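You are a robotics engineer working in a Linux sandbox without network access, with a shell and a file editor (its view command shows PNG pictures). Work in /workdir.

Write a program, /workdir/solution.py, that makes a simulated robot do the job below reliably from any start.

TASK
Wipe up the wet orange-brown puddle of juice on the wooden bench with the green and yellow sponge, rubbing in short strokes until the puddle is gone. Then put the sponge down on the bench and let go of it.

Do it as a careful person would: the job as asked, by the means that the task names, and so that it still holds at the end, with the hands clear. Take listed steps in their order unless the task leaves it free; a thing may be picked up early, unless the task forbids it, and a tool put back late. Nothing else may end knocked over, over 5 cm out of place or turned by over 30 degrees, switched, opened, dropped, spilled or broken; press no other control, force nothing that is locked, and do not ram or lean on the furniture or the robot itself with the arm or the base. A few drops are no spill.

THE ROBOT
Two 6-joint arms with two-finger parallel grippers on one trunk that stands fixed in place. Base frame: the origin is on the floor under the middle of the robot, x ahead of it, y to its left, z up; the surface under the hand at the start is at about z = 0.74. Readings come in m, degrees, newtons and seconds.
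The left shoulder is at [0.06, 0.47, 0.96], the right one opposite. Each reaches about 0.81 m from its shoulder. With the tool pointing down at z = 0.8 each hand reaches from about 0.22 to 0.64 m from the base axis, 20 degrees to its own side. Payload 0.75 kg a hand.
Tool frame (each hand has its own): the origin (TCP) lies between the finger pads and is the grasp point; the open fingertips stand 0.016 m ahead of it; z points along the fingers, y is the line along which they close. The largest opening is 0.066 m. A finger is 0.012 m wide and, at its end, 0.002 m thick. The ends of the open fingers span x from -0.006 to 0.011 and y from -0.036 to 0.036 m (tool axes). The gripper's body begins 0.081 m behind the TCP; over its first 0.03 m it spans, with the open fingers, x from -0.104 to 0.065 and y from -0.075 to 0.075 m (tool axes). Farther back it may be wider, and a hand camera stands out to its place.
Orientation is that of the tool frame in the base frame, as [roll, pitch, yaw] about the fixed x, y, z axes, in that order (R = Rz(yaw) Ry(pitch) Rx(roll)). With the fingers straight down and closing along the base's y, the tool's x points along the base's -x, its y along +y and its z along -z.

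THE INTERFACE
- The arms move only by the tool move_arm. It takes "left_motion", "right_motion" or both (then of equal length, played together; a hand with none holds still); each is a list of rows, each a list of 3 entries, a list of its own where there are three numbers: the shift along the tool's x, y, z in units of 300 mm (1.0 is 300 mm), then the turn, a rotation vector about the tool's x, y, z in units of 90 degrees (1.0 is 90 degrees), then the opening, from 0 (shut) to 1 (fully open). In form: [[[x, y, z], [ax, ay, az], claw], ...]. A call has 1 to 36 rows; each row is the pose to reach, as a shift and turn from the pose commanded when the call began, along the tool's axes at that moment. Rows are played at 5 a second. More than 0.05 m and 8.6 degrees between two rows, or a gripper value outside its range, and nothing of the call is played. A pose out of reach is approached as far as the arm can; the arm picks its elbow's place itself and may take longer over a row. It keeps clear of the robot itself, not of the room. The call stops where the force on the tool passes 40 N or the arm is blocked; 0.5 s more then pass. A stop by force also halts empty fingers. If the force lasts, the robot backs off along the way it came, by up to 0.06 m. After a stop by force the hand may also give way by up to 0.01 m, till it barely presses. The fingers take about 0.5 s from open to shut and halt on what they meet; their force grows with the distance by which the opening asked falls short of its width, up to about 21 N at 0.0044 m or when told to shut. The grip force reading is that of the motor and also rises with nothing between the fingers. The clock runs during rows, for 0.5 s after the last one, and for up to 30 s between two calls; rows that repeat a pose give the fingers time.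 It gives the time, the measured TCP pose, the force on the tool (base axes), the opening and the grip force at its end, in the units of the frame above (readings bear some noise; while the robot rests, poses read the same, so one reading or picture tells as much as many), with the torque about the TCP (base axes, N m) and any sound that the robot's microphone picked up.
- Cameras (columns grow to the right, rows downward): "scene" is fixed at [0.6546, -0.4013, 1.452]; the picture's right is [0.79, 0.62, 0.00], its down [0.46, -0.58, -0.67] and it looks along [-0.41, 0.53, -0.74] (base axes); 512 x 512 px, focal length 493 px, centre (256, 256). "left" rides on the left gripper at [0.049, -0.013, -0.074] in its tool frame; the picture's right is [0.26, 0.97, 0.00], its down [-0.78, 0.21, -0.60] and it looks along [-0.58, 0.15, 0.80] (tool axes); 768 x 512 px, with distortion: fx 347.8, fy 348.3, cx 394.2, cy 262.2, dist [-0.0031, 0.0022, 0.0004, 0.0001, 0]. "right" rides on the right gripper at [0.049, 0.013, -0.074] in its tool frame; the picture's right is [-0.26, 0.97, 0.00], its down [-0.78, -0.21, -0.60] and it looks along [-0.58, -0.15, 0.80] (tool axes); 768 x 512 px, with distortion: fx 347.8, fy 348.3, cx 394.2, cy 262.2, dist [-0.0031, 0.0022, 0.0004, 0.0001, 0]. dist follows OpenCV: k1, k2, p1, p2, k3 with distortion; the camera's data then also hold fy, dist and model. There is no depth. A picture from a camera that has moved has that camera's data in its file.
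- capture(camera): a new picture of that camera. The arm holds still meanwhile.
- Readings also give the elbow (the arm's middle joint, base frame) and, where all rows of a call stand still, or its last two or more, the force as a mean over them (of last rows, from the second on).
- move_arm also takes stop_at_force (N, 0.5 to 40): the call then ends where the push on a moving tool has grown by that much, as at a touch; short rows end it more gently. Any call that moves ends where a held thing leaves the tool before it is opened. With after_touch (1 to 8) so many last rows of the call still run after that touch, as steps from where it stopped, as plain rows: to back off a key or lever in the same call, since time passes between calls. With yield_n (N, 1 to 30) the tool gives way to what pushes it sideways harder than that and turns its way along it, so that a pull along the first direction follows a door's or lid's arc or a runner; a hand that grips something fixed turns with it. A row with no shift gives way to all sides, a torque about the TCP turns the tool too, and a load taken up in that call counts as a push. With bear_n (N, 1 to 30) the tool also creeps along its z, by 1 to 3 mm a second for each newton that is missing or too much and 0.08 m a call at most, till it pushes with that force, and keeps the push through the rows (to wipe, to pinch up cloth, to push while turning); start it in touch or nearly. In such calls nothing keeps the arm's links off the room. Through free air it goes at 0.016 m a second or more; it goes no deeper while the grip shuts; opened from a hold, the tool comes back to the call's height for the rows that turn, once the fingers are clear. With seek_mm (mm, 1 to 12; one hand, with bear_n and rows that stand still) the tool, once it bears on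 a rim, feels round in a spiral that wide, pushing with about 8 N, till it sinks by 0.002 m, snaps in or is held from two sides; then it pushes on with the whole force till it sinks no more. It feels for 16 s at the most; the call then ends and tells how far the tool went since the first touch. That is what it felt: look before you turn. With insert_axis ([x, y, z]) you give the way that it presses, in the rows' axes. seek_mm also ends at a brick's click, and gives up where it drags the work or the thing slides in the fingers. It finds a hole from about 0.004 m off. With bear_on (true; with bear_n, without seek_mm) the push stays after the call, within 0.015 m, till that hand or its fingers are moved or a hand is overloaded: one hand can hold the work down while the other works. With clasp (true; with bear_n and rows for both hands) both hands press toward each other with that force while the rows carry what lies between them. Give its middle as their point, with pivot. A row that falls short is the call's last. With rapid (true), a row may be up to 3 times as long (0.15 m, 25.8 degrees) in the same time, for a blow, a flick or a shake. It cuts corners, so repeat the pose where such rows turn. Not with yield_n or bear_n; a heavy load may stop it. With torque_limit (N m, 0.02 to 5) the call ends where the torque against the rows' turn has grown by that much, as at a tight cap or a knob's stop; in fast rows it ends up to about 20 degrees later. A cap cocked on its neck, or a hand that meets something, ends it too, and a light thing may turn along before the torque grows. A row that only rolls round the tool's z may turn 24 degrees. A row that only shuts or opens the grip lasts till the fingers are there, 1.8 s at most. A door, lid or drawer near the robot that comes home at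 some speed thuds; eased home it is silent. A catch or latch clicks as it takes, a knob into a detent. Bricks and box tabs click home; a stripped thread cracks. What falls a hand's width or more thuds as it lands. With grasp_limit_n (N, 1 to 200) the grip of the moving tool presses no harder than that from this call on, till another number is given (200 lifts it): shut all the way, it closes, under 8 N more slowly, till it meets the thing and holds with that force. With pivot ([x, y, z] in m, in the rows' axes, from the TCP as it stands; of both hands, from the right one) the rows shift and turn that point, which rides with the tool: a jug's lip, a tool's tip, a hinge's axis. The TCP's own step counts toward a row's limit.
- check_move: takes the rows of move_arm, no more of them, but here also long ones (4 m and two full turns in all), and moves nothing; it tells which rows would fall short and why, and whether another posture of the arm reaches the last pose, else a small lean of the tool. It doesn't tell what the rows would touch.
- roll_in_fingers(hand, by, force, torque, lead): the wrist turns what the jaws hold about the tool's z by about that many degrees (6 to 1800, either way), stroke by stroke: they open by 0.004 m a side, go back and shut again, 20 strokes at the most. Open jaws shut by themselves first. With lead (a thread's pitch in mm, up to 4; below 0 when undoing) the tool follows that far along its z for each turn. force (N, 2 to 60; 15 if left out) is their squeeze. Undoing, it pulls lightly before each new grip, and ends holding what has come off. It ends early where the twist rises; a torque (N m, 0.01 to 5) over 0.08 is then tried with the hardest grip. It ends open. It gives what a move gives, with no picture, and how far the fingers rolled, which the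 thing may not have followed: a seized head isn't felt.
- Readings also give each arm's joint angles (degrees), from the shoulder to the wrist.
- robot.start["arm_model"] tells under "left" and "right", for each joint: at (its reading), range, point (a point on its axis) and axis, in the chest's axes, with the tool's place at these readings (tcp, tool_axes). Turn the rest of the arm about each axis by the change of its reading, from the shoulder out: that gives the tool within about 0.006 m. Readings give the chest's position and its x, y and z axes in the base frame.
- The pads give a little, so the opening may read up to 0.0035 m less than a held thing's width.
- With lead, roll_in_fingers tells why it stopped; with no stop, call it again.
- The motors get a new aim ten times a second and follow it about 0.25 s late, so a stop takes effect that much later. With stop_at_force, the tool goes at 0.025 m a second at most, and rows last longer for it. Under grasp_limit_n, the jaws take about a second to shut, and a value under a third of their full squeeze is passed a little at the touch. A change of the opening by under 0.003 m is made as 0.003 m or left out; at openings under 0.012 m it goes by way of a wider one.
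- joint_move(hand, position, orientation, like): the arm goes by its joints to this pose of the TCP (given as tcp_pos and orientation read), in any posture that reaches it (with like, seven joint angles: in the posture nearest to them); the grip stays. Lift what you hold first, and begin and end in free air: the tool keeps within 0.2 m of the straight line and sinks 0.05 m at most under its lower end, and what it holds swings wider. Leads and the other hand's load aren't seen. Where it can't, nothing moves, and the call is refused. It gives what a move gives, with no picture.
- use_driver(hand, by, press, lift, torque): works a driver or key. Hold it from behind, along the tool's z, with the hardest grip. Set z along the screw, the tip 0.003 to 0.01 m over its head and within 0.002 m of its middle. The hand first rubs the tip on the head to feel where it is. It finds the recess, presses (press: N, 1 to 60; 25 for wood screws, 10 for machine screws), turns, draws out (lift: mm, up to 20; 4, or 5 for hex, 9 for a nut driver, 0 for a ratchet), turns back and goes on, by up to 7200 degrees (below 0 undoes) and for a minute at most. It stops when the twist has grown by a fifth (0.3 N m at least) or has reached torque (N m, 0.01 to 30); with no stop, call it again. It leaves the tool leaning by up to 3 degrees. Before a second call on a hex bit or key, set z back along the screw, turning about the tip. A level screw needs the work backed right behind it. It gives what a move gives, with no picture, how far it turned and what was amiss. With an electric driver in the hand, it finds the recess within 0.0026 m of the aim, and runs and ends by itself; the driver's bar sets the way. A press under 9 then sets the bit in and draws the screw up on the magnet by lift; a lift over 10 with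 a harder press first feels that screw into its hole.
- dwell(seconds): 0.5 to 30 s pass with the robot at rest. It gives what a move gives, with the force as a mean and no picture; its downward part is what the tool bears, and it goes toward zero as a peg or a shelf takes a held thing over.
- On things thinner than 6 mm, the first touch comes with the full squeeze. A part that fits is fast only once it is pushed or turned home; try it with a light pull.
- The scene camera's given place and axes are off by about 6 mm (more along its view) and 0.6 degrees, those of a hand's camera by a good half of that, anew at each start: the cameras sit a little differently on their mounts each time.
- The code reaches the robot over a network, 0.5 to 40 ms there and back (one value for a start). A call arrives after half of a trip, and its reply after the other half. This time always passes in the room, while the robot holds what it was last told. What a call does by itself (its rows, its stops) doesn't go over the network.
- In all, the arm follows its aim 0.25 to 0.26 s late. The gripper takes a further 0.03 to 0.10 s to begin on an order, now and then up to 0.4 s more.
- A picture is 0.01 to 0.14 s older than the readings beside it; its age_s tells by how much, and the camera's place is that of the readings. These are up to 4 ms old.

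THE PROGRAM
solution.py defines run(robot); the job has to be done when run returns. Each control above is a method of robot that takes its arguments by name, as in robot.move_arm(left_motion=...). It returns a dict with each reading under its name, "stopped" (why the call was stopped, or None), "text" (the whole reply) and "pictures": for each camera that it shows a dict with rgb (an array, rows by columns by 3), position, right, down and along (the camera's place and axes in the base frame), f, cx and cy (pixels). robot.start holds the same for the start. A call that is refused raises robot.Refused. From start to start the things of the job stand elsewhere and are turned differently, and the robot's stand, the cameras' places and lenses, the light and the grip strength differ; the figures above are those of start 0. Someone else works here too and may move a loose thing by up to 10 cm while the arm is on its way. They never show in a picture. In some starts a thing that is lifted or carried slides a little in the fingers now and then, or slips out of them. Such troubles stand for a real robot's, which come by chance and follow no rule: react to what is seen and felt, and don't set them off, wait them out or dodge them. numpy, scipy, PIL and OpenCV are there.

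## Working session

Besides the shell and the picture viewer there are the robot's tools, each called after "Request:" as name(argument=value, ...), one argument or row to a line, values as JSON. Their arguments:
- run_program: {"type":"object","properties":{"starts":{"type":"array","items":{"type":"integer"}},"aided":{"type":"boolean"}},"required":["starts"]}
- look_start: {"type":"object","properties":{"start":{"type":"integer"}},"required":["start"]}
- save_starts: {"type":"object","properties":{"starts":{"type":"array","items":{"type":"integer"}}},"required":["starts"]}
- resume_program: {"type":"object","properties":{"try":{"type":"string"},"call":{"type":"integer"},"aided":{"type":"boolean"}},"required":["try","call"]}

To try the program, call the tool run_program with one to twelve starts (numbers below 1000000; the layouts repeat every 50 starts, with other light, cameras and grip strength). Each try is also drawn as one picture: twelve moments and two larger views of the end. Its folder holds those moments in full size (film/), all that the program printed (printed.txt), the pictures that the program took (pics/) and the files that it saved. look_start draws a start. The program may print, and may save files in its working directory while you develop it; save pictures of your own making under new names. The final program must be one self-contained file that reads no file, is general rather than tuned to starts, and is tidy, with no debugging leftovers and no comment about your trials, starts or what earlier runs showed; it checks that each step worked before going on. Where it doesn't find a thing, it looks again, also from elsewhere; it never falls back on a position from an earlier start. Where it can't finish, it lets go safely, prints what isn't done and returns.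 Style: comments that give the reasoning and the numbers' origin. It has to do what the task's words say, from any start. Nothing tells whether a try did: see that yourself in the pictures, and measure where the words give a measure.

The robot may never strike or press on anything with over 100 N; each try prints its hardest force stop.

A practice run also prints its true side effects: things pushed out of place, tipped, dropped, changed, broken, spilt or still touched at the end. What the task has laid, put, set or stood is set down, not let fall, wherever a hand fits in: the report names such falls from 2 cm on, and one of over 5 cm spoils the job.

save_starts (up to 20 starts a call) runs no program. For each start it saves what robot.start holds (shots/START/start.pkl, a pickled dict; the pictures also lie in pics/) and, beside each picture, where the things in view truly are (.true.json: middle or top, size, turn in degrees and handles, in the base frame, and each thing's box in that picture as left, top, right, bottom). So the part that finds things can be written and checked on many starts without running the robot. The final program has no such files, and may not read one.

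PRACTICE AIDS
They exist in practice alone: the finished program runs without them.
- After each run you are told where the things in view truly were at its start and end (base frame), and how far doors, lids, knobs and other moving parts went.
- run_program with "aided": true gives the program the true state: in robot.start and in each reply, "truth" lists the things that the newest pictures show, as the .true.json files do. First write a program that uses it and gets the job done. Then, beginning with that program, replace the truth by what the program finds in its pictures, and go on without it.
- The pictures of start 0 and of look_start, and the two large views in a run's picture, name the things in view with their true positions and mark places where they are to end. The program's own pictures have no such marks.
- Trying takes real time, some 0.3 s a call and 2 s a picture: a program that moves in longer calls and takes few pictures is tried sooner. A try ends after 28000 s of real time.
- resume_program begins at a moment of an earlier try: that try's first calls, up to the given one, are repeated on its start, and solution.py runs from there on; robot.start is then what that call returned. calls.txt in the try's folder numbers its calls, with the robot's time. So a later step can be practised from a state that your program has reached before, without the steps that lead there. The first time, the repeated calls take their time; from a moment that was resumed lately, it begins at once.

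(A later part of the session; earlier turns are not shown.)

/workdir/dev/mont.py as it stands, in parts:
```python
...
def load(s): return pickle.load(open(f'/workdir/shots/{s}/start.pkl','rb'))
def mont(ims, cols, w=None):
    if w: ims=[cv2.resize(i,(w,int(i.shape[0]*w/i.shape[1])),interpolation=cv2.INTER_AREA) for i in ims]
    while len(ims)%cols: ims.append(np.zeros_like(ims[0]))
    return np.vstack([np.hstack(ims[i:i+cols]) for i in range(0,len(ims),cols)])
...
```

Request:
run_program(
  starts=[0,2,5,14],
  aided=true,
)

```text
start 0: the program ran to its end; ended at 9 s after 16 calls; force stops 0; side effects: sponge was laid on the spill, not wiped over it; picture: runs/004_start0/film.png
truly, at the start (base frame, m): sponge middle [0.29, -0.11, 0.756]; work bench top [0.785, 0.37, 0.74], turned -90.0 degrees; right key socket middle [0.545, 0.296, 0.747], slid to -0.0 (shut 0.0, open 0.0); down key socket middle [0.544, 0.315, 0.747], slid to -0.0 (shut 0.0, open 0.0); end key socket middle [0.564, 0.297, 0.747], slid to -0.0 (shut 0.0, open 0.0); up key socket middle [0.563, 0.316, 0.747], slid to -0.0 (shut 0.0, open 0.0); page down key socket middle [0.583, 0.298, 0.747], slid to -0.0 (shut 0.0, open 0.0); page up key socket middle [0.601, 0.299, 0.747], slid to -0.0 (shut 0.0, open 0.0); enter key socket middle [0.581, 0.328, 0.747], slid to -0.0 (shut 0.0, open 0.0); backslash key socket middle [0.6, 0.322, 0.747], slid to -0.0 (shut 0.0, open 0.0); home key socket middle [0.62, 0.3, 0.747], slid to -0.0 (shut 0.0, open 0.0); close bracket key socket middle [0.599, 0.346, 0.747], slid to -0.0 (shut 0.0, open 0.0); back key socket middle [0.619, 0.328, 0.747], slid to -0.0 (shut 0.0, open 0.0); equals key socket middle [0.617, 0.356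, 0.747], slid to -0.0 (shut 0.0, open 0.0); half-built keyboard middle [0.575, 0.44, 0.75], turned -87.0 degrees; red key switch middle [0.698, 0.353, 0.749], turned -85.0 degrees
truly, at the end (base frame, m): sponge middle [0.29, -0.11, 0.756]; work bench top [0.785, 0.37, 0.74], turned -90.0 degrees; right key socket middle [0.545, 0.296, 0.747], slid to -0.0 (shut 0.0, open 0.0); down key socket middle [0.544, 0.315, 0.747], slid to -0.0 (shut 0.0, open 0.0); end key socket middle [0.564, 0.297, 0.747], slid to -0.0 (shut 0.0, open 0.0); up key socket middle [0.563, 0.316, 0.747], slid to -0.0 (shut 0.0, open 0.0); page down key socket middle [0.583, 0.298, 0.747], slid to -0.0 (shut 0.0, open 0.0); page up key socket middle [0.601, 0.299, 0.747], slid to -0.0 (shut 0.0, open 0.0); enter key socket middle [0.581, 0.328, 0.747], slid to -0.0 (shut 0.0, open 0.0); backslash key socket middle [0.6, 0.322, 0.747], slid to -0.0 (shut 0.0, open 0.0); home key socket middle [0.62, 0.3, 0.747], slid to -0.0 (shut 0.0, open 0.0); close bracket key socket middle [0.599, 0.346, 0.747], slid to -0.0 (shut 0.0, open 0.0); back key socket middle [0.619, 0.328, 0.747], slid to -0.0 (shut 0.0, open 0.0); equals key socket middle [0.617, 0.356, 0.747], slid to -0.0 (shut 0.0, open 0.0); half-built keyboard middle [0.575, 0.44, 0.75], turned -87.0 degrees; red key switch middle [0.698, 0.353, 0.749], turned -85.0 degrees
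truly, parts that move: right key socket slides from 0 (shut) to 0 (open) mm: -0 at the start, -0 to -0 on the way, -0 at the end; down key socket slides from 0 (shut) to 0 (open) mm: -0 at the start, -0 to -0 on the way, -0 at the end; end key socket slides from 0 (shut) to 0 (open) mm: -0 at the start, -0 to -0 on the way, -0 at the end; up key socket slides from 0 (shut) to 0 (open) mm: -0 at the start, -0 to -0 on the way, -0 at the end; page down key socket slides from 0 (shut) to 0 (open) mm: -0 at the start, -0 to -0 on the way, -0 at the end; page up key socket slides from 0 (shut) to 0 (open) mm: -0 at the start, -0 to -0 on the way, -0 at the end; enter key socket slides from 0 (shut) to 0 (open) mm: -0 at the start, -0 to -0 on the way, -0 at the end; backslash key socket slides from 0 (shut) to 0 (open) mm: -0 at the start, -0 to -0 on the way, -0 at the end

start 2: the program ran to its end; ended at 12 s after 16 calls; force stops 0; side effects: sponge was laid on the spill, not wiped over it; picture: runs/004_start2/film.png
truly, at the start (base frame, m): sponge middle [0.36, -0.11, 0.756]; work bench top [0.735, 0.42, 0.74], turned -90.0 degrees; end key socket middle [0.514, 0.347, 0.747], slid to -0.0 (shut 0.0, open 0.0); page down key socket middle [0.533, 0.348, 0.747], slid to -0.0 (shut 0.0, open 0.0); page up key socket middle [0.552, 0.349, 0.747], slid to -0.0 (shut 0.0, open 0.0); home key socket middle [0.57, 0.35, 0.747], slid to -0.0 (shut 0.0, open 0.0); back key socket middle [0.569, 0.378, 0.747], slid to -0.0 (shut 0.0, open 0.0); alt key socket middle [0.49, 0.44, 0.747], slid to -0.0 (shut 0.0, open 0.0); half-built keyboard middle [0.525, 0.49, 0.75], turned -87.0 degrees; red key switch middle [0.648, 0.403, 0.749], turned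 -85.0 degrees
truly, at the end (base frame, m): sponge middle [0.36, -0.11, 0.756]; work bench top [0.735, 0.42, 0.74], turned -90.0 degrees; end key socket middle [0.514, 0.347, 0.747], slid to -0.0 (shut 0.0, open 0.0); page down key socket middle [0.533, 0.348, 0.747], slid to -0.0 (shut 0.0, open 0.0); page up key socket middle [0.552, 0.349, 0.747], slid to -0.0 (shut 0.0, open 0.0); home key socket middle [0.57, 0.35, 0.747], slid to -0.0 (shut 0.0, open 0.0); back key socket middle [0.569, 0.378, 0.747], slid to -0.0 (shut 0.0, open 0.0); alt key socket middle [0.49, 0.44, 0.747], slid to -0.0 (shut 0.0, open 0.0); dish cloth middle [0.761, -0.211, 0.741], its own corners [[0.606, -0.052, 0.741], [0.603, -0.355, 0.742], [0.907, -0.363, 0.741], [0.909, -0.061, 0.743]], 100% lying open; half-built keyboard middle [0.525, 0.49, 0.75], turned -87.0 degrees; red key switch middle [0.648, 0.403, 0.749], turned -85.0 degrees
truly, parts that move: end key socket slides from 0 (shut) to 0 (open) mm: -0 at the start, -0 to -0 on the way, -0 at the end; page down key socket slides from 0 (shut) to 0 (open) mm: -0 at the start, -0 to -0 on the way, -0 at the end; page up key socket slides from 0 (shut) to 0 (open) mm: -0 at the start, -0 to -0 on the way, -0 at the end; home key socket slides from 0 (shut) to 0 (open) mm: -0 at the start, -0 to -0 on the way, -0 at the end; back key socket slides from 0 (shut) to 0 (open) mm: -0 at the start, -0 to -0 on the way, -0 at the end; alt key socket slides from 0 (shut) to 0 (open) mm: -0 at the start, -0 to -0 on the way, -0 at the end; left key socket slides from 0 (shut) to 0 (open) mm: -0 at the start, -0 to -0 on the way, -0 at the end

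start 5: the program ran to its end; ended at 9 s after 16 calls; force stops 0; side effects: sponge was laid on the spill, not wiped over it; picture: runs/004_start5/film.png
truly, at the start (base frame, m): sponge middle [0.255, -0.163, 0.756]; work bench top [0.685, 0.37, 0.74], turned -90.0 degrees; right key socket middle [0.445, 0.296, 0.747], slid to -0.0 (shut 0.0, open 0.0); end key socket middle [0.464, 0.297, 0.747], slid to -0.0 (shut 0.0, open 0.0); page down key socket middle [0.483, 0.298, 0.747], slid to -0.0 (shut 0.0, open 0.0); page up key socket middle [0.501, 0.299, 0.747], slid to -0.0 (shut 0.0, open 0.0); home key socket middle [0.52, 0.3, 0.747], slid to -0.0 (shut 0.0, open 0.0); backslash key socket middle [0.5, 0.322, 0.747], slid to -0.0 (shut 0.0, open 0.0); fn key socket middle [0.441, 0.372, 0.747], slid to -0.0 (shut 0.0, open 0.0); back key socket middle [0.519, 0.328, 0.747], slid to -0.0 (shut 0.0, open 0.0); alt key socket middle [0.44, 0.39, 0.747], slid to -0.0 (shut 0.0, open 0.0); dish cloth middle [0.711, -0.261, 0.741], its own corners [[0.556, -0.102, 0.741], [0.553, -0.405, 0.742], [0.857, -0.413, 0.741], [0.859, -0.111, 0.743]], 100% lying open; red key switch middle [0.598, 0.353, 0.749], turned -85.0 degrees; channel down button middle [0.735, 0.02, 0.757], slid to -0.0 (shut 0.0, open 0.002); half-built keyboard middle [0.475, 0.44, 0.75], turned -87.0 degrees; volume down button middle [0.738, 0.042, 0.757], slid to -0.0 (shut 0.0, open 0.002)
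truly, at the end (base frame, m): sponge middle [0.255, -0.163, 0.756]; work bench top [0.685, 0.37, 0.74], turned -90.0 degrees; right key socket middle [0.445, 0.296, 0.747], slid to -0.0 (shut 0.0, open 0.0); end key socket middle [0.464, 0.297, 0.747], slid to -0.0 (shut 0.0, open 0.0); page down key socket middle [0.483, 0.298, 0.747], slid to -0.0 (shut 0.0, open 0.0); page up key socket middle [0.501, 0.299, 0.747], slid to -0.0 (shut 0.0, open 0.0); home key socket middle [0.52, 0.3, 0.747], slid to -0.0 (shut 0.0, open 0.0); backslash key socket middle [0.5, 0.322, 0.747], slid to -0.0 (shut 0.0, open 0.0); fn key socket middle [0.441, 0.372, 0.747], slid to -0.0 (shut 0.0, open 0.0); back key socket middle [0.519, 0.328, 0.747], slid to -0.0 (shut 0.0, open 0.0); alt key socket middle [0.44, 0.39, 0.747], slid to -0.0 (shut 0.0, open 0.0); red key switch middle [0.598, 0.353, 0.749], turned -85.0 degrees; half-built keyboard middle [0.475, 0.44, 0.75], turned -87.0 degrees; red key switch middle [0.592, 0.385, 0.749], turned -96.0 degrees; brown key switch middle [0.63, 0.356, 0.749], turned -74.0 degrees; switch tray middle [0.61, 0.39, 0.749], turned -83.0 degrees
truly, parts that move: right key socket slides from 0 (shut) to 0 (open) mm: -0 at the start, -0 to -0 on the way, -0 at the end; end key socket slides from 0 (shut) to 0 (open) mm: -0 at the start, -0 to -0 on the way, -0 at the end; page down key socket slides from 0 (shut) to 0 (open) mm: -0 at the start, -0 to -0 on the way, -0 at the end; page up key socket slides from 0 (shut) to 0 (open) mm: -0 at the start, -0 to -0 on the way, -0 at the end; home key socket slides from 0 (shut) to 0 (open) mm: -0 at the start, -0 to -0 on the way, -0 at the end; backslash key socket slides from 0 (shut) to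 0 (open) mm: -0 at the start, -0 to -0 on the way, -0 at the end; fn key socket slides from 0 (shut) to 0 (open) mm: -0 at the start, -0 to -0 on the way, -0 at the end; back key socket slides from 0 (shut) to 0 (open) mm: -0 at the start, -0 to -0 on the way, -0 at the end

start 14: the program ran to its end; ended at 9 s after 16 calls; force stops 0; side effects: sponge was laid on the spill, not wiped over it; picture: runs/004_start14/film.png
truly, at the start (base frame, m): sponge middle [0.408, -0.14, 0.756]; work bench top [0.685, 0.32, 0.74], turned -90.0 degrees; right key socket middle [0.445, 0.246, 0.747], slid to -0.0 (shut 0.0, open 0.0); down key socket middle [0.444, 0.265, 0.747], slid to -0.0 (shut 0.0, open 0.0); end key socket middle [0.463, 0.247, 0.747], slid to -0.0 (shut 0.0, open 0.0); left key socket middle [0.443, 0.284, 0.747], slid to -0.0 (shut 0.0, open 0.0); up key socket middle [0.462, 0.266, 0.747], slid to -0.0 (shut 0.0, open 0.0); page down key socket middle [0.482, 0.248, 0.747], slid to -0.0 (shut 0.0, open 0.0); shift key socket middle [0.461, 0.292, 0.747], slid to -0.0 (shut 0.0, open 0.0); page up key socket middle [0.501, 0.249, 0.747], slid to -0.0 (shut 0.0, open 0.0); enter key socket middle [0.481, 0.279, 0.747], slid to -0.0 (shut 0.0, open 0.0); backslash key socket middle [0.5, 0.272, 0.747], slid to -0.0 (shut 0.0, open 0.0); home key socket middle [0.52, 0.25, 0.747], slid to -0.0 (shut 0.0, open 0.0); alt key socket middle [0.44, 0.341, 0.747], slid to -0.0 (shut 0.0, open 0.0); close bracket key socket middle [0.499, 0.296, 0.747], slid to -0.0 (shut 0.0, open 0.0); back key socket middle [0.519, 0.278, 0.747], slid to -0.0 (shut 0.0, open 0.0)
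truly, at the end (base frame, m): sponge middle [0.408, -0.14, 0.756]; work bench top [0.685, 0.32, 0.74], turned -90.0 degrees; right key socket middle [0.445, 0.246, 0.747], slid to -0.0 (shut 0.0, open 0.0); down key socket middle [0.444, 0.265, 0.747], slid to -0.0 (shut 0.0, open 0.0); end key socket middle [0.463, 0.247, 0.747], slid to -0.0 (shut 0.0, open 0.0); left key socket middle [0.443, 0.284, 0.747], slid to -0.0 (shut 0.0, open 0.0); up key socket middle [0.462, 0.266, 0.747], slid to -0.0 (shut 0.0, open 0.0); page down key socket middle [0.482, 0.248, 0.747], slid to -0.0 (shut 0.0, open 0.0); shift key socket middle [0.461, 0.292, 0.747], slid to -0.0 (shut 0.0, open 0.0); page up key socket middle [0.501, 0.249, 0.747], slid to -0.0 (shut 0.0, open 0.0); enter key socket middle [0.481, 0.279, 0.747], slid to -0.0 (shut 0.0, open 0.0); backslash key socket middle [0.5, 0.272, 0.747], slid to -0.0 (shut 0.0, open 0.0); home key socket middle [0.52, 0.25, 0.747], slid to -0.0 (shut 0.0, open 0.0); channel down button middle [0.735, -0.03, 0.757], slid to -0.0 (shut 0.0, open 0.002); alt key socket middle [0.44, 0.341, 0.747], slid to -0.0 (shut 0.0, open 0.0); close bracket key socket middle [0.499, 0.296, 0.747], slid to -0.0 (shut 0.0, open 0.0)
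truly, parts that move: right key socket slides from 0 (shut) to 0 (open) mm: -0 at the start, -0 to -0 on the way, -0 at the end; down key socket slides from 0 (shut) to 0 (open) mm: -0 at the start, -0 to -0 on the way, -0 at the end; end key socket slides from 0 (shut) to 0 (open) mm: -0 at the start, -0 to -0 on the way, -0 at the end; left key socket slides from 0 (shut) to 0 (open) mm: -0 at the start, -0 to -0 on the way, -0 at the end; up key socket slides from 0 (shut) to 0 (open) mm: -0 at the start, -0 to -0 on the way, -0 at the end; page down key socket slides from 0 (shut) to 0 (open) mm: -0 at the start, -0 to -0 on the way, -0 at the end; shift key socket slides from 0 (shut) to 0 (open) mm: -0 at the start, -0 to -0 on the way, -0 at the end; page up key socket slides from 0 (shut) to 0 (open) mm: -0 at the start, -0 to -0 on the way, -0 at the end
```

```bash
cd /workdir/dev; python3 - <<'E'
from mont import *
ims=[]
for s in (0,2,5,14):
    log=pickle.load(open(f'../runs/004_start{s}/log.pkl','rb'))
    for i in (0,2,4):
        p=log[i][1]['pictures']['right']; im=p['rgb'][...,::-1].copy()
        ims.append(im)
cv2.imwrite('a.png',mont(ims,3,640))
E
```

```text
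(no output)
```

View /workdir/dev/a.png

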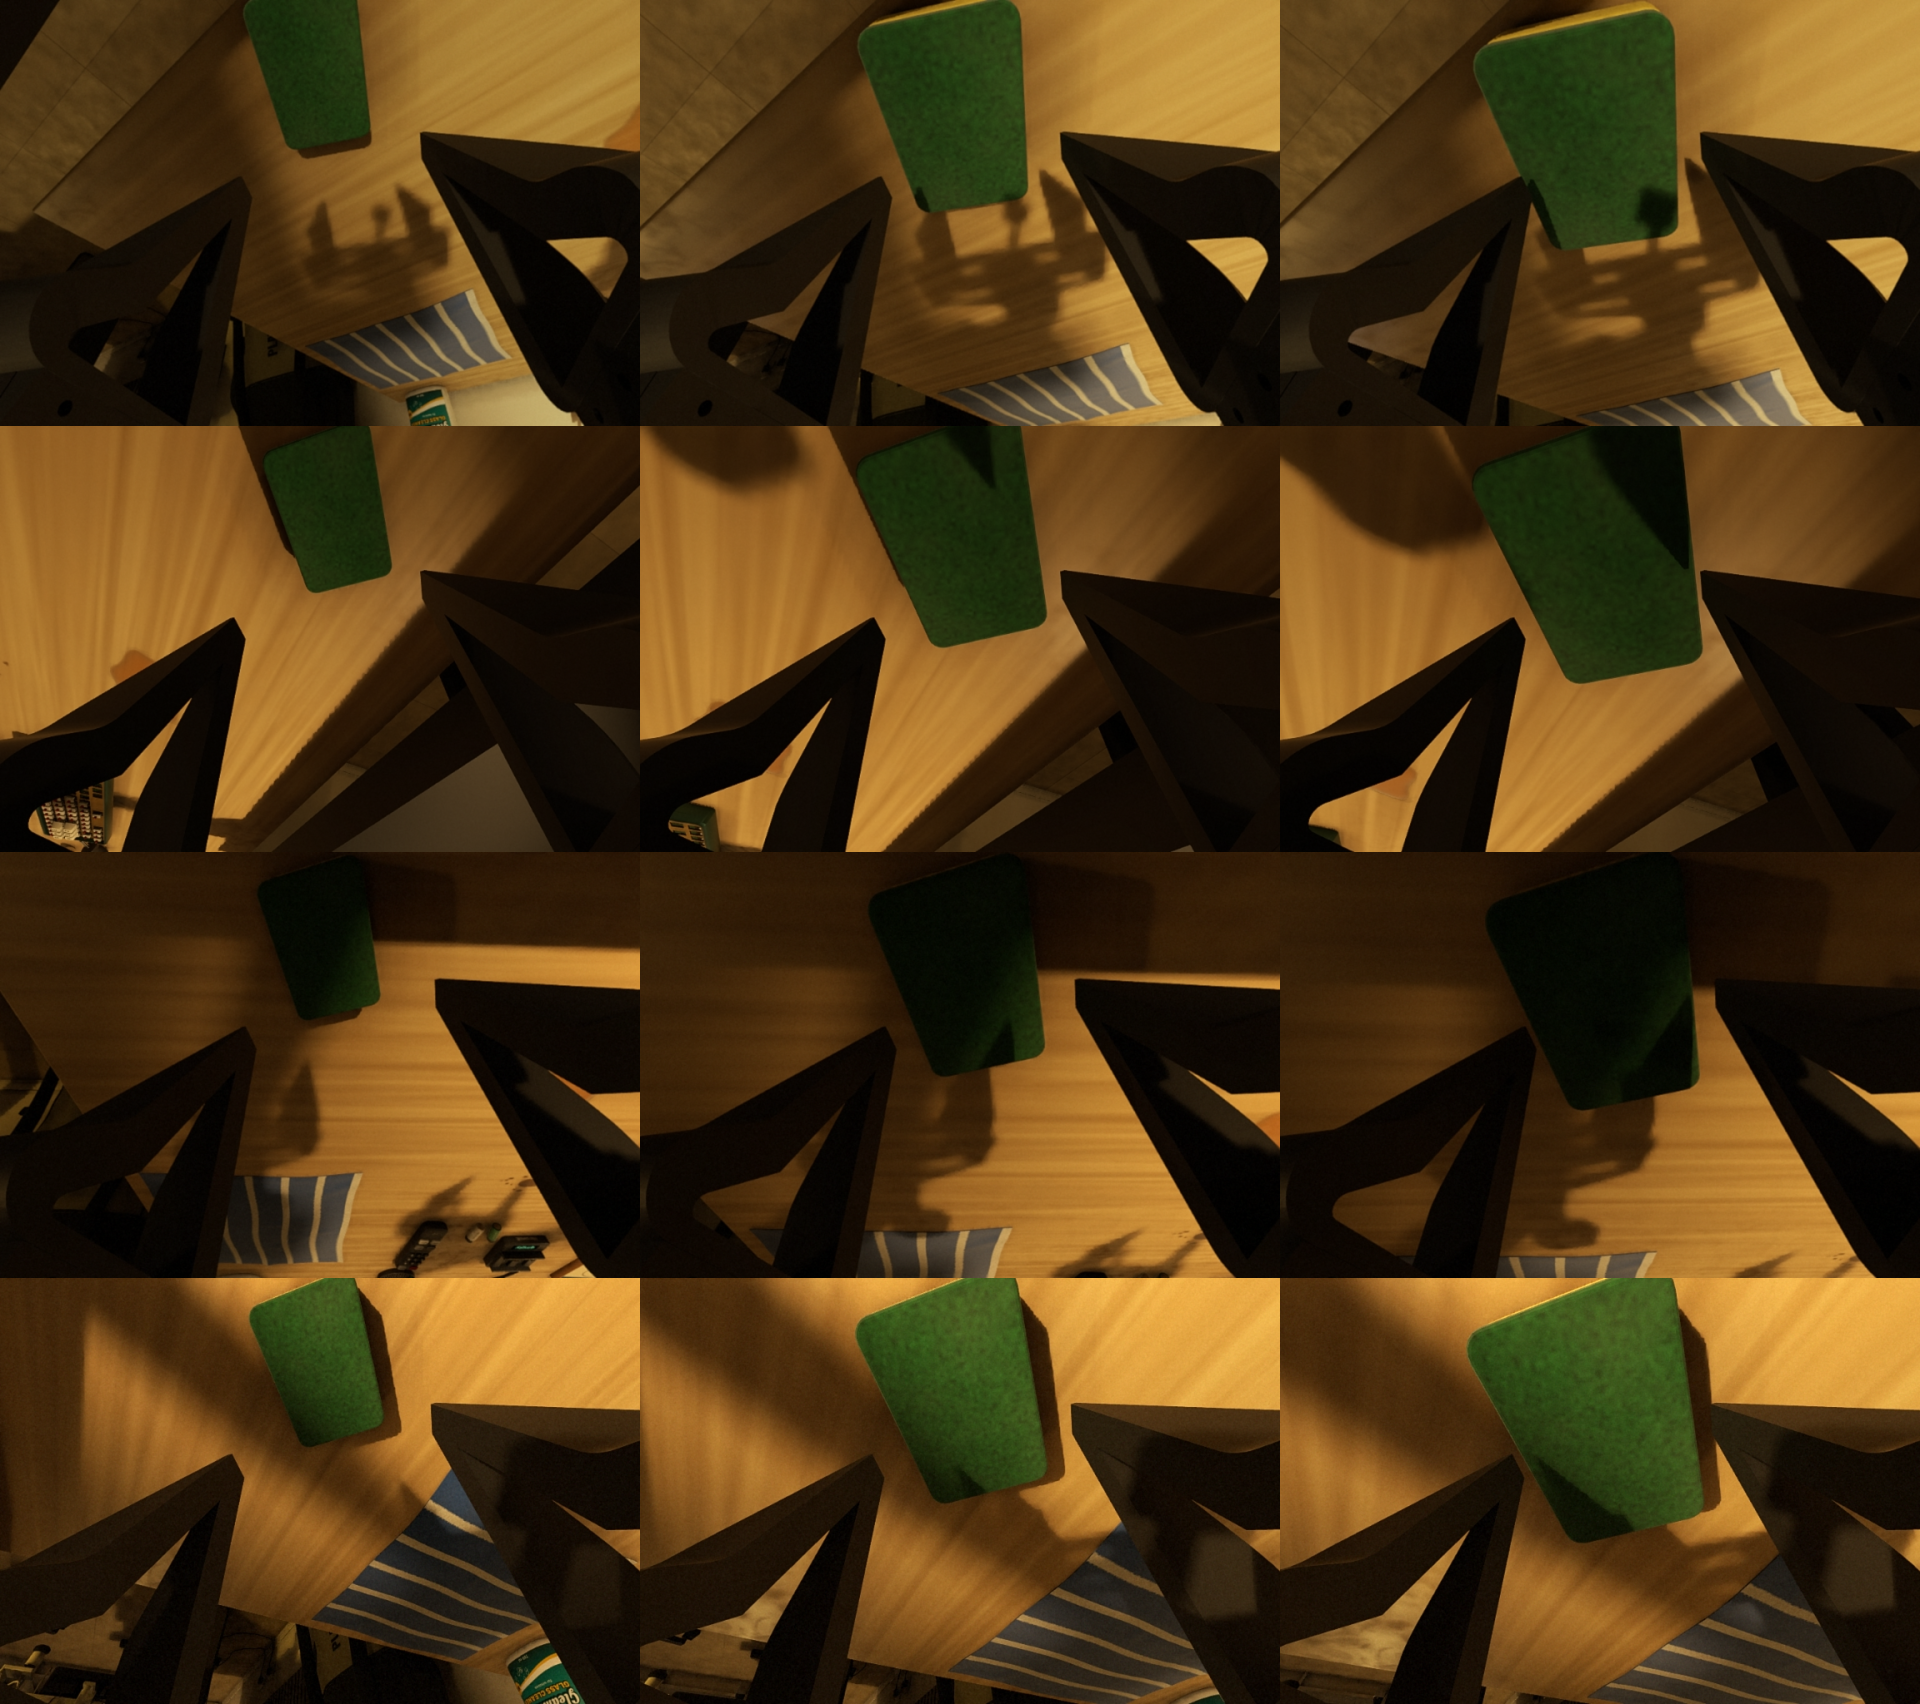

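```bash
cd /workdir/dev; python3 - <<'E'
from mont import *
from scipy.spatial.transform import Rotation as Rot
for h in ('left','right'):
    d=load(0); p=d['pictures'][h]; R=Rot.from_euler('xyz',d[h+'_orientation'],degrees=True).as_matrix()
    for s in (0,1,2):
        d=load(s); p=d['pictures'][h]; R=Rot.from_euler('xyz',d[h+'_orientation'],degrees=True).as_matrix()
        print(h,s,np.round(R.T@(p['position']-d[h+'_tcp_pos']),4),np.round(R.T@p['right'],3),np.round(R.T@p['along'],3))
ims=[]
for h,xs in (('left',(200,440)),('right',(210,440))):
    for s in (0,1,3,5):
        im=load(s)['pictures'][h]['rgb'][...,::-1]
        im=(255*(im/255.)**0.5).astype(np.uint8)
        a=np.hstack([im[130:290,xs[0]:xs[0]+130],im[130:290,xs[1]:xs[1]+130]])
        ims.append(cv2.resize(a,None,fx=2,fy=2,interpolation=cv2.INTER_CUBIC))
cv2.imwrite('a.png',mont(ims,4,480))
log=pickle.load(open(f'../runs/004_start5/log.pkl','rb'))
im=log[4][1]['pictures']['right']['rgb']
for n,(x,y) in dict(spdark=(350,80),spdark2=(480,240),split=(440,200),wooddark=(560,80),wood2=(200,80),fing=(250,280),fing2=(600,220),wood=(560,330)).items():
    b=im[y-4:y+5,x-4:x+5].reshape(-1,3); print(n,b.mean(0).round(1),b.std(0).round(1))
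E
```

```text
left 0 [ 0.0485 -0.0123 -0.0735] [0.257 0.966 0.001] [-0.578  0.153  0.802]
left 1 [ 0.0475 -0.0131 -0.0733] [0.257 0.966 0.001] [-0.575  0.153  0.804]
left 2 [ 0.0478 -0.013  -0.0735] [ 0.257  0.967 -0.001] [-0.576  0.154  0.803]
right 0 [ 0.0484  0.0138 -0.0741] [-0.255  0.967  0.001] [-0.578 -0.154  0.801]
right 1 [ 0.0474  0.0127 -0.074 ] [-0.256  0.967  0.003] [-0.575 -0.154  0.803]
right 2 [ 0.048   0.0129 -0.0739] [-0.256  0.967  0.   ] [-0.576 -0.152  0.803]
spdark [4.5 8.  1.4] [1.5 1.4 1.1]
spdark2 [3.2 4.7 0.6] [1.5 1.5 0.9]
split [10. 18.  3.] [1.7 1.9 1.6]
wooddark [24.6 12.   2.5] [1.3 1.3 1.4]
wood2 [42.9 23.4  4.6] [1.2 1.4 1.4]
fing [7. 4. 1.] [1.6 1.5 1.2]
fing2 [8.3 3.9 1.3] [1.3 1.3 1.1]
wood [183.  125.4  46.8] [1.9 2.  1.8]
```

View /workdir/dev/a.png

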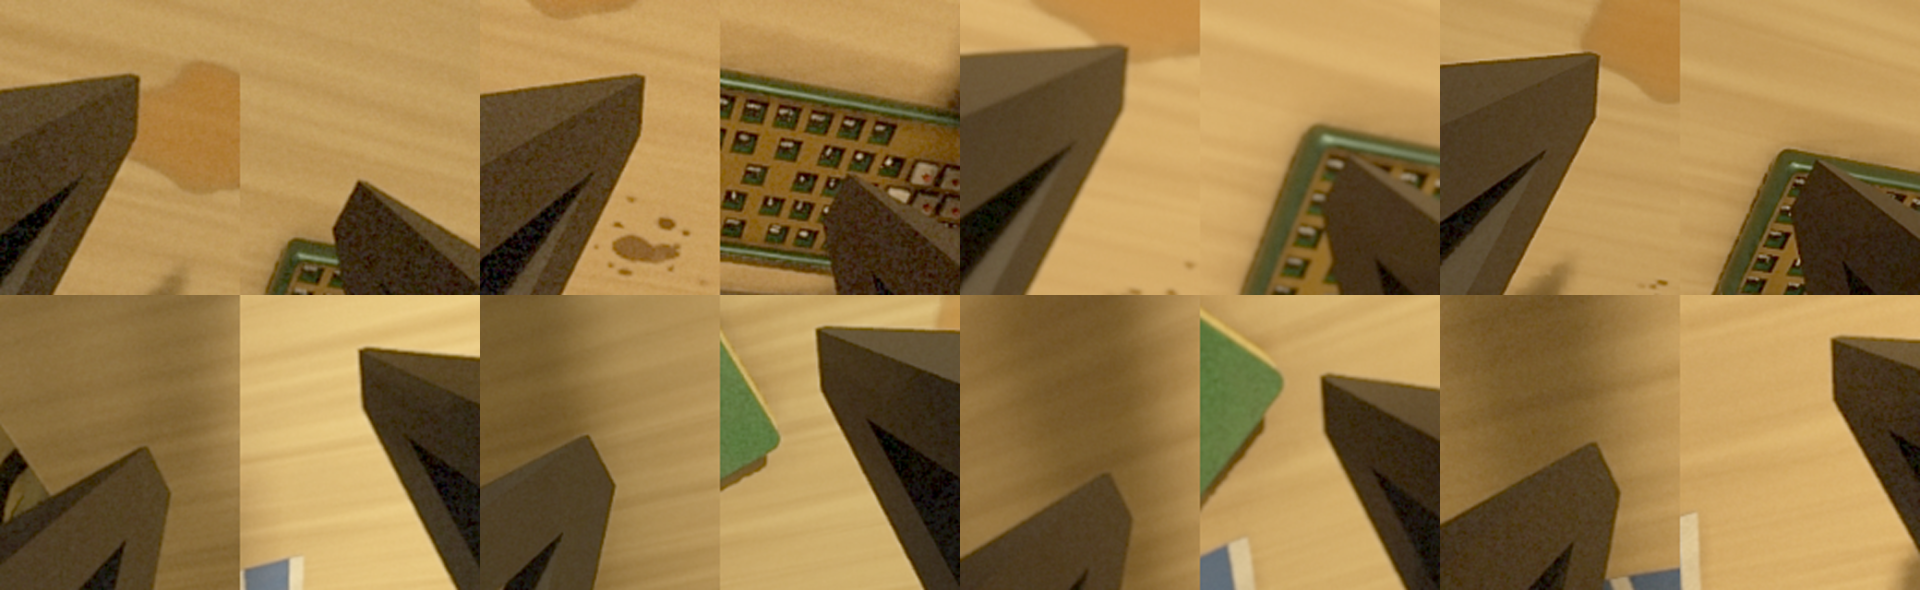

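```bash
cd /workdir/dev; cat > fing.py <<'E'
from mont import *
from scipy.spatial.transform import Rotation as Rot
from scipy.ndimage import map_coordinates
from scipy.optimize import least_squares
# rough 2D polylines (start 0): outer far point, A, B, inner far point
T={'right':[[(200,262),(290,212),(301,236),(281,340)],[(620,170),(505,158),(506,189),(560,292)]],
   'left':[[(150,186),(273,170),(274,201),(220,300)],[(590,278),(502,228),(490,252),(510,350)]]}
def samples(poly):
    out=[]
    for k,(a,b) in enumerate(zip(poly[:-1],poly[1:])):
        a=np.array(a,float);b=np.array(b,float); L=np.linalg.norm(b-a); t=(b-a)/L
        u=np.arange(5,L-4,2.0); out.append((a+u[:,None]*t,np.array([t[1],-t[0]])))
    return out
def ext(im,poly,sg):
    g=cv2.GaussianBlur(np.log(im[...,0].astype(np.float32)+6),(0,0),1.0)
    S=samples(poly); best=None
    P=np.vstack([p for p,n in S]); N=np.vstack([np.tile(n*sg,(len(p),1)) for p,n in S])
    W=np.concatenate([np.exp(-np.linalg.norm(p-poly[1],axis=1)/40)*(2 if k==1 else 1) for k,(p,n) in enumerate(S)])
    D=np.stack(np.meshgrid(np.arange(-35,36),np.arange(-35,36)),-1).reshape(-1,1,2)
    f=lambda Q: map_coordinates(g,[Q[...,1],Q[...,0]],order=1)
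    sc=(np.clip(f(P+D+2*N)-f(P+D-2*N),-1,0.8)*W).sum(1); d=D[sc.argmax(),0]
    lin=cv2.GaussianBlur(im[...,0].astype(np.float32),(0,0),0.8)
    res=[]
    for p,n in S:
        n=n*sg; o=np.arange(-7,7.01,0.25); Q=p[:,None]+d+o[None,:,None]*n
        v=map_coordinates(lin,[Q[...,1],Q[...,0]],order=1); gr=v[:,4:]-v[:,:-4]
        lv=np.log(v+6); k=(lv[:,4:]-lv[:,:-4]).argmax(1)
        w=np.clip(gr,0,None)**2*(abs(np.arange(gr.shape[1])-k[:,None]-2)<9)
        e=(w*o[2:-2]).sum(1)/(w.sum(1)+1e-9)
        res.append(p+d+e[:,None]*n)
    return res
data={}
for h in T:
    for s in range(40):
        d=load(s); p=d['pictures'][h]
        data[h,s]=[ext(p['rgb'],T[h][0],1),ext(p['rgb'],T[h][1],-1)]
pickle.dump(data,open('fing.pkl','wb'))
ims=[]
for (h,s) in [(h,s) for h in T for s in range(0,40,7)]:
    im=(255*(load(s)['pictures'][h]['rgb'][...,::-1]/255.)**0.5).astype(np.uint8).copy()
    for f in data[h,s]:
        for e in f:
            for q in e: im[int(round(q[1])),int(round(q[0]))]=(255,255,0)
    ims.append(im[120:380,130:650])
cv2.imwrite('a.png',mont(ims,3))
E
python3 fing.py
cat > fing2.py <<'E'
from mont import *
from scipy.spatial.transform import Rotation as Rot
from scipy.optimize import least_squares
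from scipy.sparse import lil_matrix
data=pickle.load(open('fing.pkl','rb'))
mount={}
for h in ('left','right'):
    ps=[];Rs=[]
    for s in range(40):
        d=load(s); p=d['pictures'][h]; R=Rot.from_euler('xyz',d[h+'_orientation'],degrees=True).as_matrix()
        ps.append(R.T@(p['position']-d[h+'_tcp_pos'])); Rs.append(R.T@np.c_[p['right'],p['down'],p['along']])
    mount[h]=(np.mean(ps,0),Rot.from_matrix(Rs).mean().as_matrix()); print(h,mount[h][0].round(4),np.std(ps,0).round(4),mount[h][1].T.round(4))
keys=list(data)
def poly(g,sg):
    A=np.array([g[0],g[1],0.016]);B=np.array([g[2],g[3],0.016])
    P=np.array([[g[4],g[5],-0.004],A,B,[g[6],g[7],-0.014]]); P[:,1]*=sg; return P
def proj(P,h,c):
    Q=(P-mount[h][0]-c[:3])@(mount[h][1]@Rot.from_rotvec(c[3:]).as_matrix())
    return np.c_[394.2+347.8*Q[:,0]/Q[:,2],262.2+348.3*Q[:,1]/Q[:,2]]
def one(g,k,c):
    h=k[0]; r=[]
    for i,sg in enumerate((-1,1)):
        near=(sg==1)==(h=='right')
        uv=proj(poly(g[:8] if near else g[8:16],sg),h,c)
        for j in range(3):
            t=uv[j+1]-uv[j]; n=np.array([t[1],-t[0]])/np.linalg.norm(t)
            r.append((data[k][i][j][::3]-uv[j])@n)
    return np.concatenate(r+[c[:3]/0.002*0.5,c[3:]/0.0035*0.5])
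def res(x): return np.concatenate([one(x[:16],k,x[16+6*i:22+6*i]) for i,k in enumerate(keys)])
g0=[0.006,0.035,-0.006,0.033,0.011,0.045,-0.011,0.033]*2
x0=np.r_[g0,np.zeros(6*len(keys))]
n=[len(one(x0[:16],k,np.zeros(6))) for k in keys]; S=lil_matrix((sum(n),len(x0))); o=0
for i,m in enumerate(n): S[o:o+m,:16]=1; S[o:o+m,16+6*i:22+6*i]=1; o+=m
s=least_squares(res,x0,jac_sparsity=S,x_scale=0.001,loss='soft_l1',f_scale=1.5,max_nfev=60)
s=least_squares(res,s.x,jac_sparsity=S,x_scale=0.001,loss='cauchy',f_scale=0.7,max_nfev=100)
print('near',poly(s.x[:8],1).round(4));print('far',poly(s.x[8:16],1).round(4))
C=s.x[16:].reshape(-1,6); print('mean',C[:40].mean(0).round(4),C[40:].mean(0).round(4),'std',C.std(0).round(4),'max',abs(C).max(0).round(4)); print(np.median(abs(s.fun)))
E
python3 fing2.py
```

```text
left [ 0.0485 -0.0129 -0.0733] [0.0009 0.0007 0.0007] [[ 2.561e-01  9.666e-01 -1.000e-04]
 [-7.759e-01  2.055e-01 -5.964e-01]
 [-5.765e-01  1.528e-01  8.027e-01]]
right [ 0.0486  0.0128 -0.0739] [0.0007 0.0007 0.0001] [[-2.558e-01  9.667e-01  3.000e-04]
 [-7.759e-01 -2.052e-01 -5.965e-01]
 [-5.766e-01 -1.528e-01  8.026e-01]]
near [[ 0.0132  0.0415 -0.004 ]
 [ 0.0093  0.0327  0.016 ]
 [-0.001   0.0326  0.016 ]
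 [-0.0112  0.0353 -0.014 ]]
far [[ 0.0098  0.0523 -0.004 ]
 [ 0.0086  0.0327  0.016 ]
 [-0.0011  0.0324  0.016 ]
 [-0.0025  0.0293 -0.014 ]]
mean [-0.     -0.0009  0.0013  0.0002  0.009  -0.0026] [ 0.0001 -0.0009 -0.0006 -0.0012  0.0066 -0.0027] std [0.0028 0.0018 0.0041 0.0073 0.0143 0.0097] max [0.0082 0.0054 0.011  0.0299 0.0734 0.054 ]
0.20881266794891593
```

View /workdir/dev/a.png

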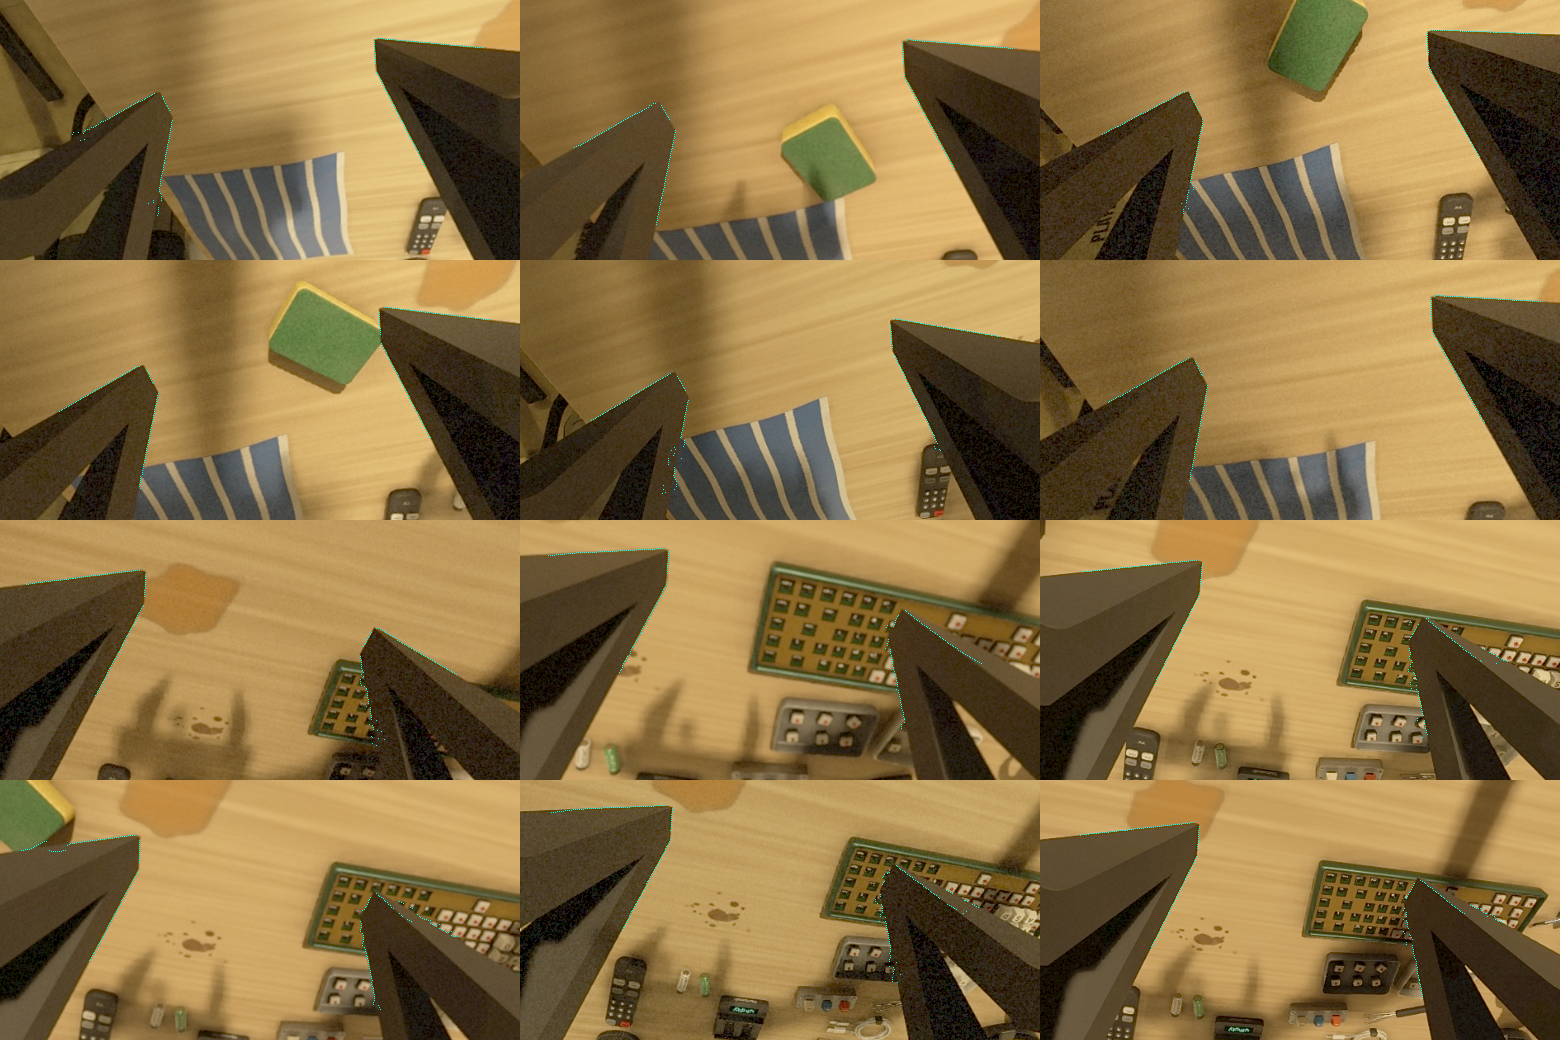

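```bash
cd /workdir/dev; python3 - <<'E'
src=open('fing2.py').read().split("def res(x)")[0]
exec(src)
g=np.array([0.006,0.035,-0.006,0.033,0.011,0.045,-0.011,0.033]*2); C=np.zeros((80,6))
for it in range(25):
    H=np.zeros((496,496)); b=np.zeros(496); allr=[]
    sc=max(0.5,8*0.7**it)
    for i,k in enumerate(keys):
        x=np.r_[g,C[i]]; f=lambda x: one(x[:16],k,x[16:]); r=f(x)
        J=np.array([(f(x+1e-6*e)-r)/1e-6 for e in np.eye(22)]).T
        w=1/(1+(r/sc)**2)*0.3; w[-6:]=1
        idx=np.r_[0:16,16+6*i:22+6*i]; H[np.ix_(idx,idx)]+=J.T@(w[:,None]*J); b[idx]+=J.T@(w*r); allr.append(r[:-6])
    dx=-np.linalg.solve(H+1e-3*np.eye(496),b); g+=dx[:16]; C+=dx[16:].reshape(-1,6)
print('near',poly(g[:8],1).round(4));print('far',poly(g[8:16],1).round(4))
print('mean',C[:40].mean(0).round(4),C[40:].mean(0).round(4),'std',C.std(0).round(4),'max',abs(C).max(0).round(4)); print(np.median(abs(np.concatenate(allr))))
print(np.round([np.median(abs(r)) for r in allr],2))
pickle.dump((g,C,keys),open('fingfit.pkl','wb'))
E
```

```text
left [ 0.0485 -0.0129 -0.0733] [0.0009 0.0007 0.0007] [[ 2.561e-01  9.666e-01 -1.000e-04]
 [-7.759e-01  2.055e-01 -5.964e-01]
 [-5.765e-01  1.528e-01  8.027e-01]]
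right [ 0.0486  0.0128 -0.0739] [0.0007 0.0007 0.0001] [[-2.558e-01  9.667e-01  3.000e-04]
 [-7.759e-01 -2.052e-01 -5.965e-01]
 [-5.766e-01 -1.528e-01  8.026e-01]]
near [[ 6.502290e+01 -1.844011e+02 -4.000000e-03]
 [ 9.200000e-03  3.250000e-02  1.600000e-02]
 [-9.000000e-04  3.250000e-02  1.600000e-02]
 [ 6.726880e+01 -2.306420e+01 -1.400000e-02]]
far [[ 9.33120e+00 -3.73004e+01 -4.00000e-03]
 [ 8.80000e-03  3.27000e-02  1.60000e-02]
 [-1.30000e-03  3.28000e-02  1.60000e-02]
 [ 4.20290e+01 -2.78728e+01 -1.40000e-02]]
mean [-0.0001 -0.0001  0.0014  0.0002  0.     -0.0005] [ 0.0001 -0.0001 -0.0007  0.      0.0001 -0.0004] std [0.0035 0.0022 0.0039 0.0009 0.0021 0.003 ] max [0.0098 0.0082 0.0085 0.0026 0.0044 0.0075]
0.5720892892240981
[0.26 0.69 0.43 0.72 1.29 0.59 0.54 0.3  0.26 1.16 0.64 0.29 0.62 0.36
 0.72 1.22 0.4  0.74 0.26 0.55 1.19 0.31 0.46 0.11 0.31 0.21 1.25 0.41
 1.51 0.38 0.33 0.63 2.1  0.98 0.4  0.28 0.62 0.64 0.37 0.13 0.71 1.02
 0.8  0.57 1.1  0.31 0.92 0.72 0.42 1.07 0.3  6.53 1.16 0.51 0.53 0.31
 1.67 0.57 0.52 1.08 0.9  0.76 0.63 0.42 0.53 0.38 0.51 0.69 0.84 0.87
 0.65 0.52 0.5  1.21 1.52 0.54 0.26 0.78 0.59 0.8 ]
```

```bash
cd /workdir/dev; cat > fing3.py <<'E'
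src=open('fing2.py').read().split("def res(x)")[0]
exec(src)
g0=np.array([0.009,0.0327,-0.001,0.0327,0.0132,0.0415,-0.0112,0.0353, 0.009,0.0327,-0.001,0.0327,0.0098,0.0523,-0.0025,0.0293]); g=g0.copy(); C=np.zeros((80,6))
for it in range(30):
    H=np.zeros((496,496)); b=np.zeros(496); allr=[]
    sc=max(0.5,8*0.7**it)
    for i,k in enumerate(keys):
        x=np.r_[g,C[i]]; f=lambda x: one(x[:16],k,x[16:]); r=f(x)
        J=np.array([(f(x+1e-6*e)-r)/1e-6 for e in np.eye(22)]).T
        w=1/(1+(r/sc)**2)*0.3; w[-6:]=[.4,.4,.4,1,1,1]
        idx=np.r_[0:16,16+6*i:22+6*i]; H[np.ix_(idx,idx)]+=J.T@(w[:,None]*J); b[idx]+=J.T@(w*r); allr.append(r[:-6])
    D=np.zeros(496); D[:16]=1e5 if it>8 else 1e9
    dx=-np.linalg.solve(H+np.diag(D),b); g+=dx[:16]; C+=dx[16:].reshape(-1,6)
print('near',poly(g[:8],1).round(4));print('far',poly(g[8:16],1).round(4))
print('mean',C[:40].mean(0).round(4),C[40:].mean(0).round(4),'std',C.std(0).round(4),'max',abs(C).max(0).round(4)); print(np.median(abs(np.concatenate(allr))))
print(np.round([np.median(abs(r)) for r in allr],2))
pickle.dump((g,C,keys),open('fingfit.pkl','wb'))
E
python3 fing3.py | tail -18
```

```text
 [-7.759e-01 -2.052e-01 -5.965e-01]
 [-5.766e-01 -1.528e-01  8.026e-01]]
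near [[ 0.013   0.042  -0.004 ]
 [ 0.0093  0.0326  0.016 ]
 [-0.0011  0.0325  0.016 ]
 [-0.0114  0.0353 -0.014 ]]
far [[ 0.0126  0.043  -0.004 ]
 [ 0.009   0.0328  0.016 ]
 [-0.0012  0.0327  0.016 ]
 [-0.0113  0.0353 -0.014 ]]
mean [-0.0001 -0.0002  0.0014  0.0001  0.0004  0.0002] [ 0.0001 -0.0002 -0.0007 -0.      0.0004  0.0002] std [0.0031 0.0022 0.0041 0.0012 0.0007 0.0029] max [0.009  0.0075 0.0096 0.0029 0.0023 0.0083]
0.11145296147497646
[0.08 0.12 0.09 0.09 0.08 0.08 0.07 0.07 0.09 0.13 0.13 0.11 0.09 0.13
 0.13 0.11 0.1  0.07 0.08 0.08 0.08 0.08 0.08 0.07 0.14 0.1  0.08 0.1
 0.09 0.06 0.08 0.07 0.12 0.13 0.08 0.09 0.08 0.14 0.08 0.1  0.12 0.1
 0.28 0.41 0.08 0.2  0.15 0.21 0.11 0.14 0.1  0.34 0.37 0.1  0.13 0.11
 0.13 0.11 0.18 0.13 0.11 0.18 0.11 0.14 0.14 0.13 0.15 0.13 0.23 0.23
 0.15 0.1  0.1  0.28 0.17 0.11 0.12 0.16 0.1  0.13]
```

```bash
cd /workdir; cat > solution.py <<'E'
import numpy as np, time, pickle
from scipy.spatial.transform import Rotation as Rot
np.set_printoptions(precision=1,suppress=True,linewidth=200)
def pose(r,h):
    return np.array(r[h+'_tcp_pos']), Rot.from_euler('xyz',r[h+'_orientation'],degrees=True).as_matrix()
def down(yaw):
    return Rot.from_euler('xyz',[180,0,yaw],degrees=True).as_matrix()
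def run(robot):
    r=robot.start; h='right'
    cp,cR=pose(r,h)
    def go(ps,R,tag='',hold=0):
        nonlocal cp,cR,r
        rows=[]
        if len(ps)==1:
            d=cR.T@(ps[0]-cp); w=Rot.from_matrix(cR.T@R).as_rotvec()
            n=max(1,int(np.ceil(max(np.linalg.norm(d)/0.03,np.degrees(np.linalg.norm(w))/8))))
            rows=[[list(d*k/n/0.3),list(w*k/n/(np.pi/2)),1.0] for k in range(1,n+1)]
        else: rows=[[list(cR.T@(p-cp)/0.3),[0,0,0],1.0] for p in ps]
        rows+=[rows[-1]]*hold
        r=robot.move_arm(right_motion=rows); cp,cR=ps[-1],R
        show(tag)
    def show(tag):
        p,Rm=pose(r,h)
        print(f'{tag:8s} cmd',(cp-P0)*1000,'meas',(p-P0)*1000,'err',(p-cp)*1000,np.degrees(Rot.from_matrix(Rm@cR.T).as_rotvec()),'F',r[h+'_ft_force'])
    P0=np.array([0.36,-0.11,0.83]); R=down(230)
    u=np.array([0.3,0.36,0]); u/=np.linalg.norm(u); v=np.array([-u[1],u[0],0]); z=np.array([0,0,1.])
    go([P0],R,'arrive')
    for k in range(3):
        r=robot.dwell(seconds=0.5); show('dwell')
    for name,a in (('tan',v),('rad',u),('z',z)):
        for s in (2,4,6,8,6,4,2,0,-2,-4,-6,-4,-2,0):
            go([P0+a*s/1000],R,f'{name}{s}')
    for t in ([2,1,0],[-2,1,0],[0,-2,0],[1,1,0],[0,0,-20],[1,-1,-20]):
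        c=P0+np.array(t)/1000
        go([c+(u+v+z)*s/1000 for s in (8,8,-6,-6,4,4,-2.5,-2.5,1,0)],R,'dither')
    for t in ([2,1,0],[-2,1,0],[0,-2,0],[1,1,0],[0,0,-20],[1,-1,-20]):
        c=P0+np.array(t)/1000
        go([c+(-u+v+z)*s/1000 for s in (12,12,6,2,0,0)],R,'oneside')
E
```

```text
(no output)
```

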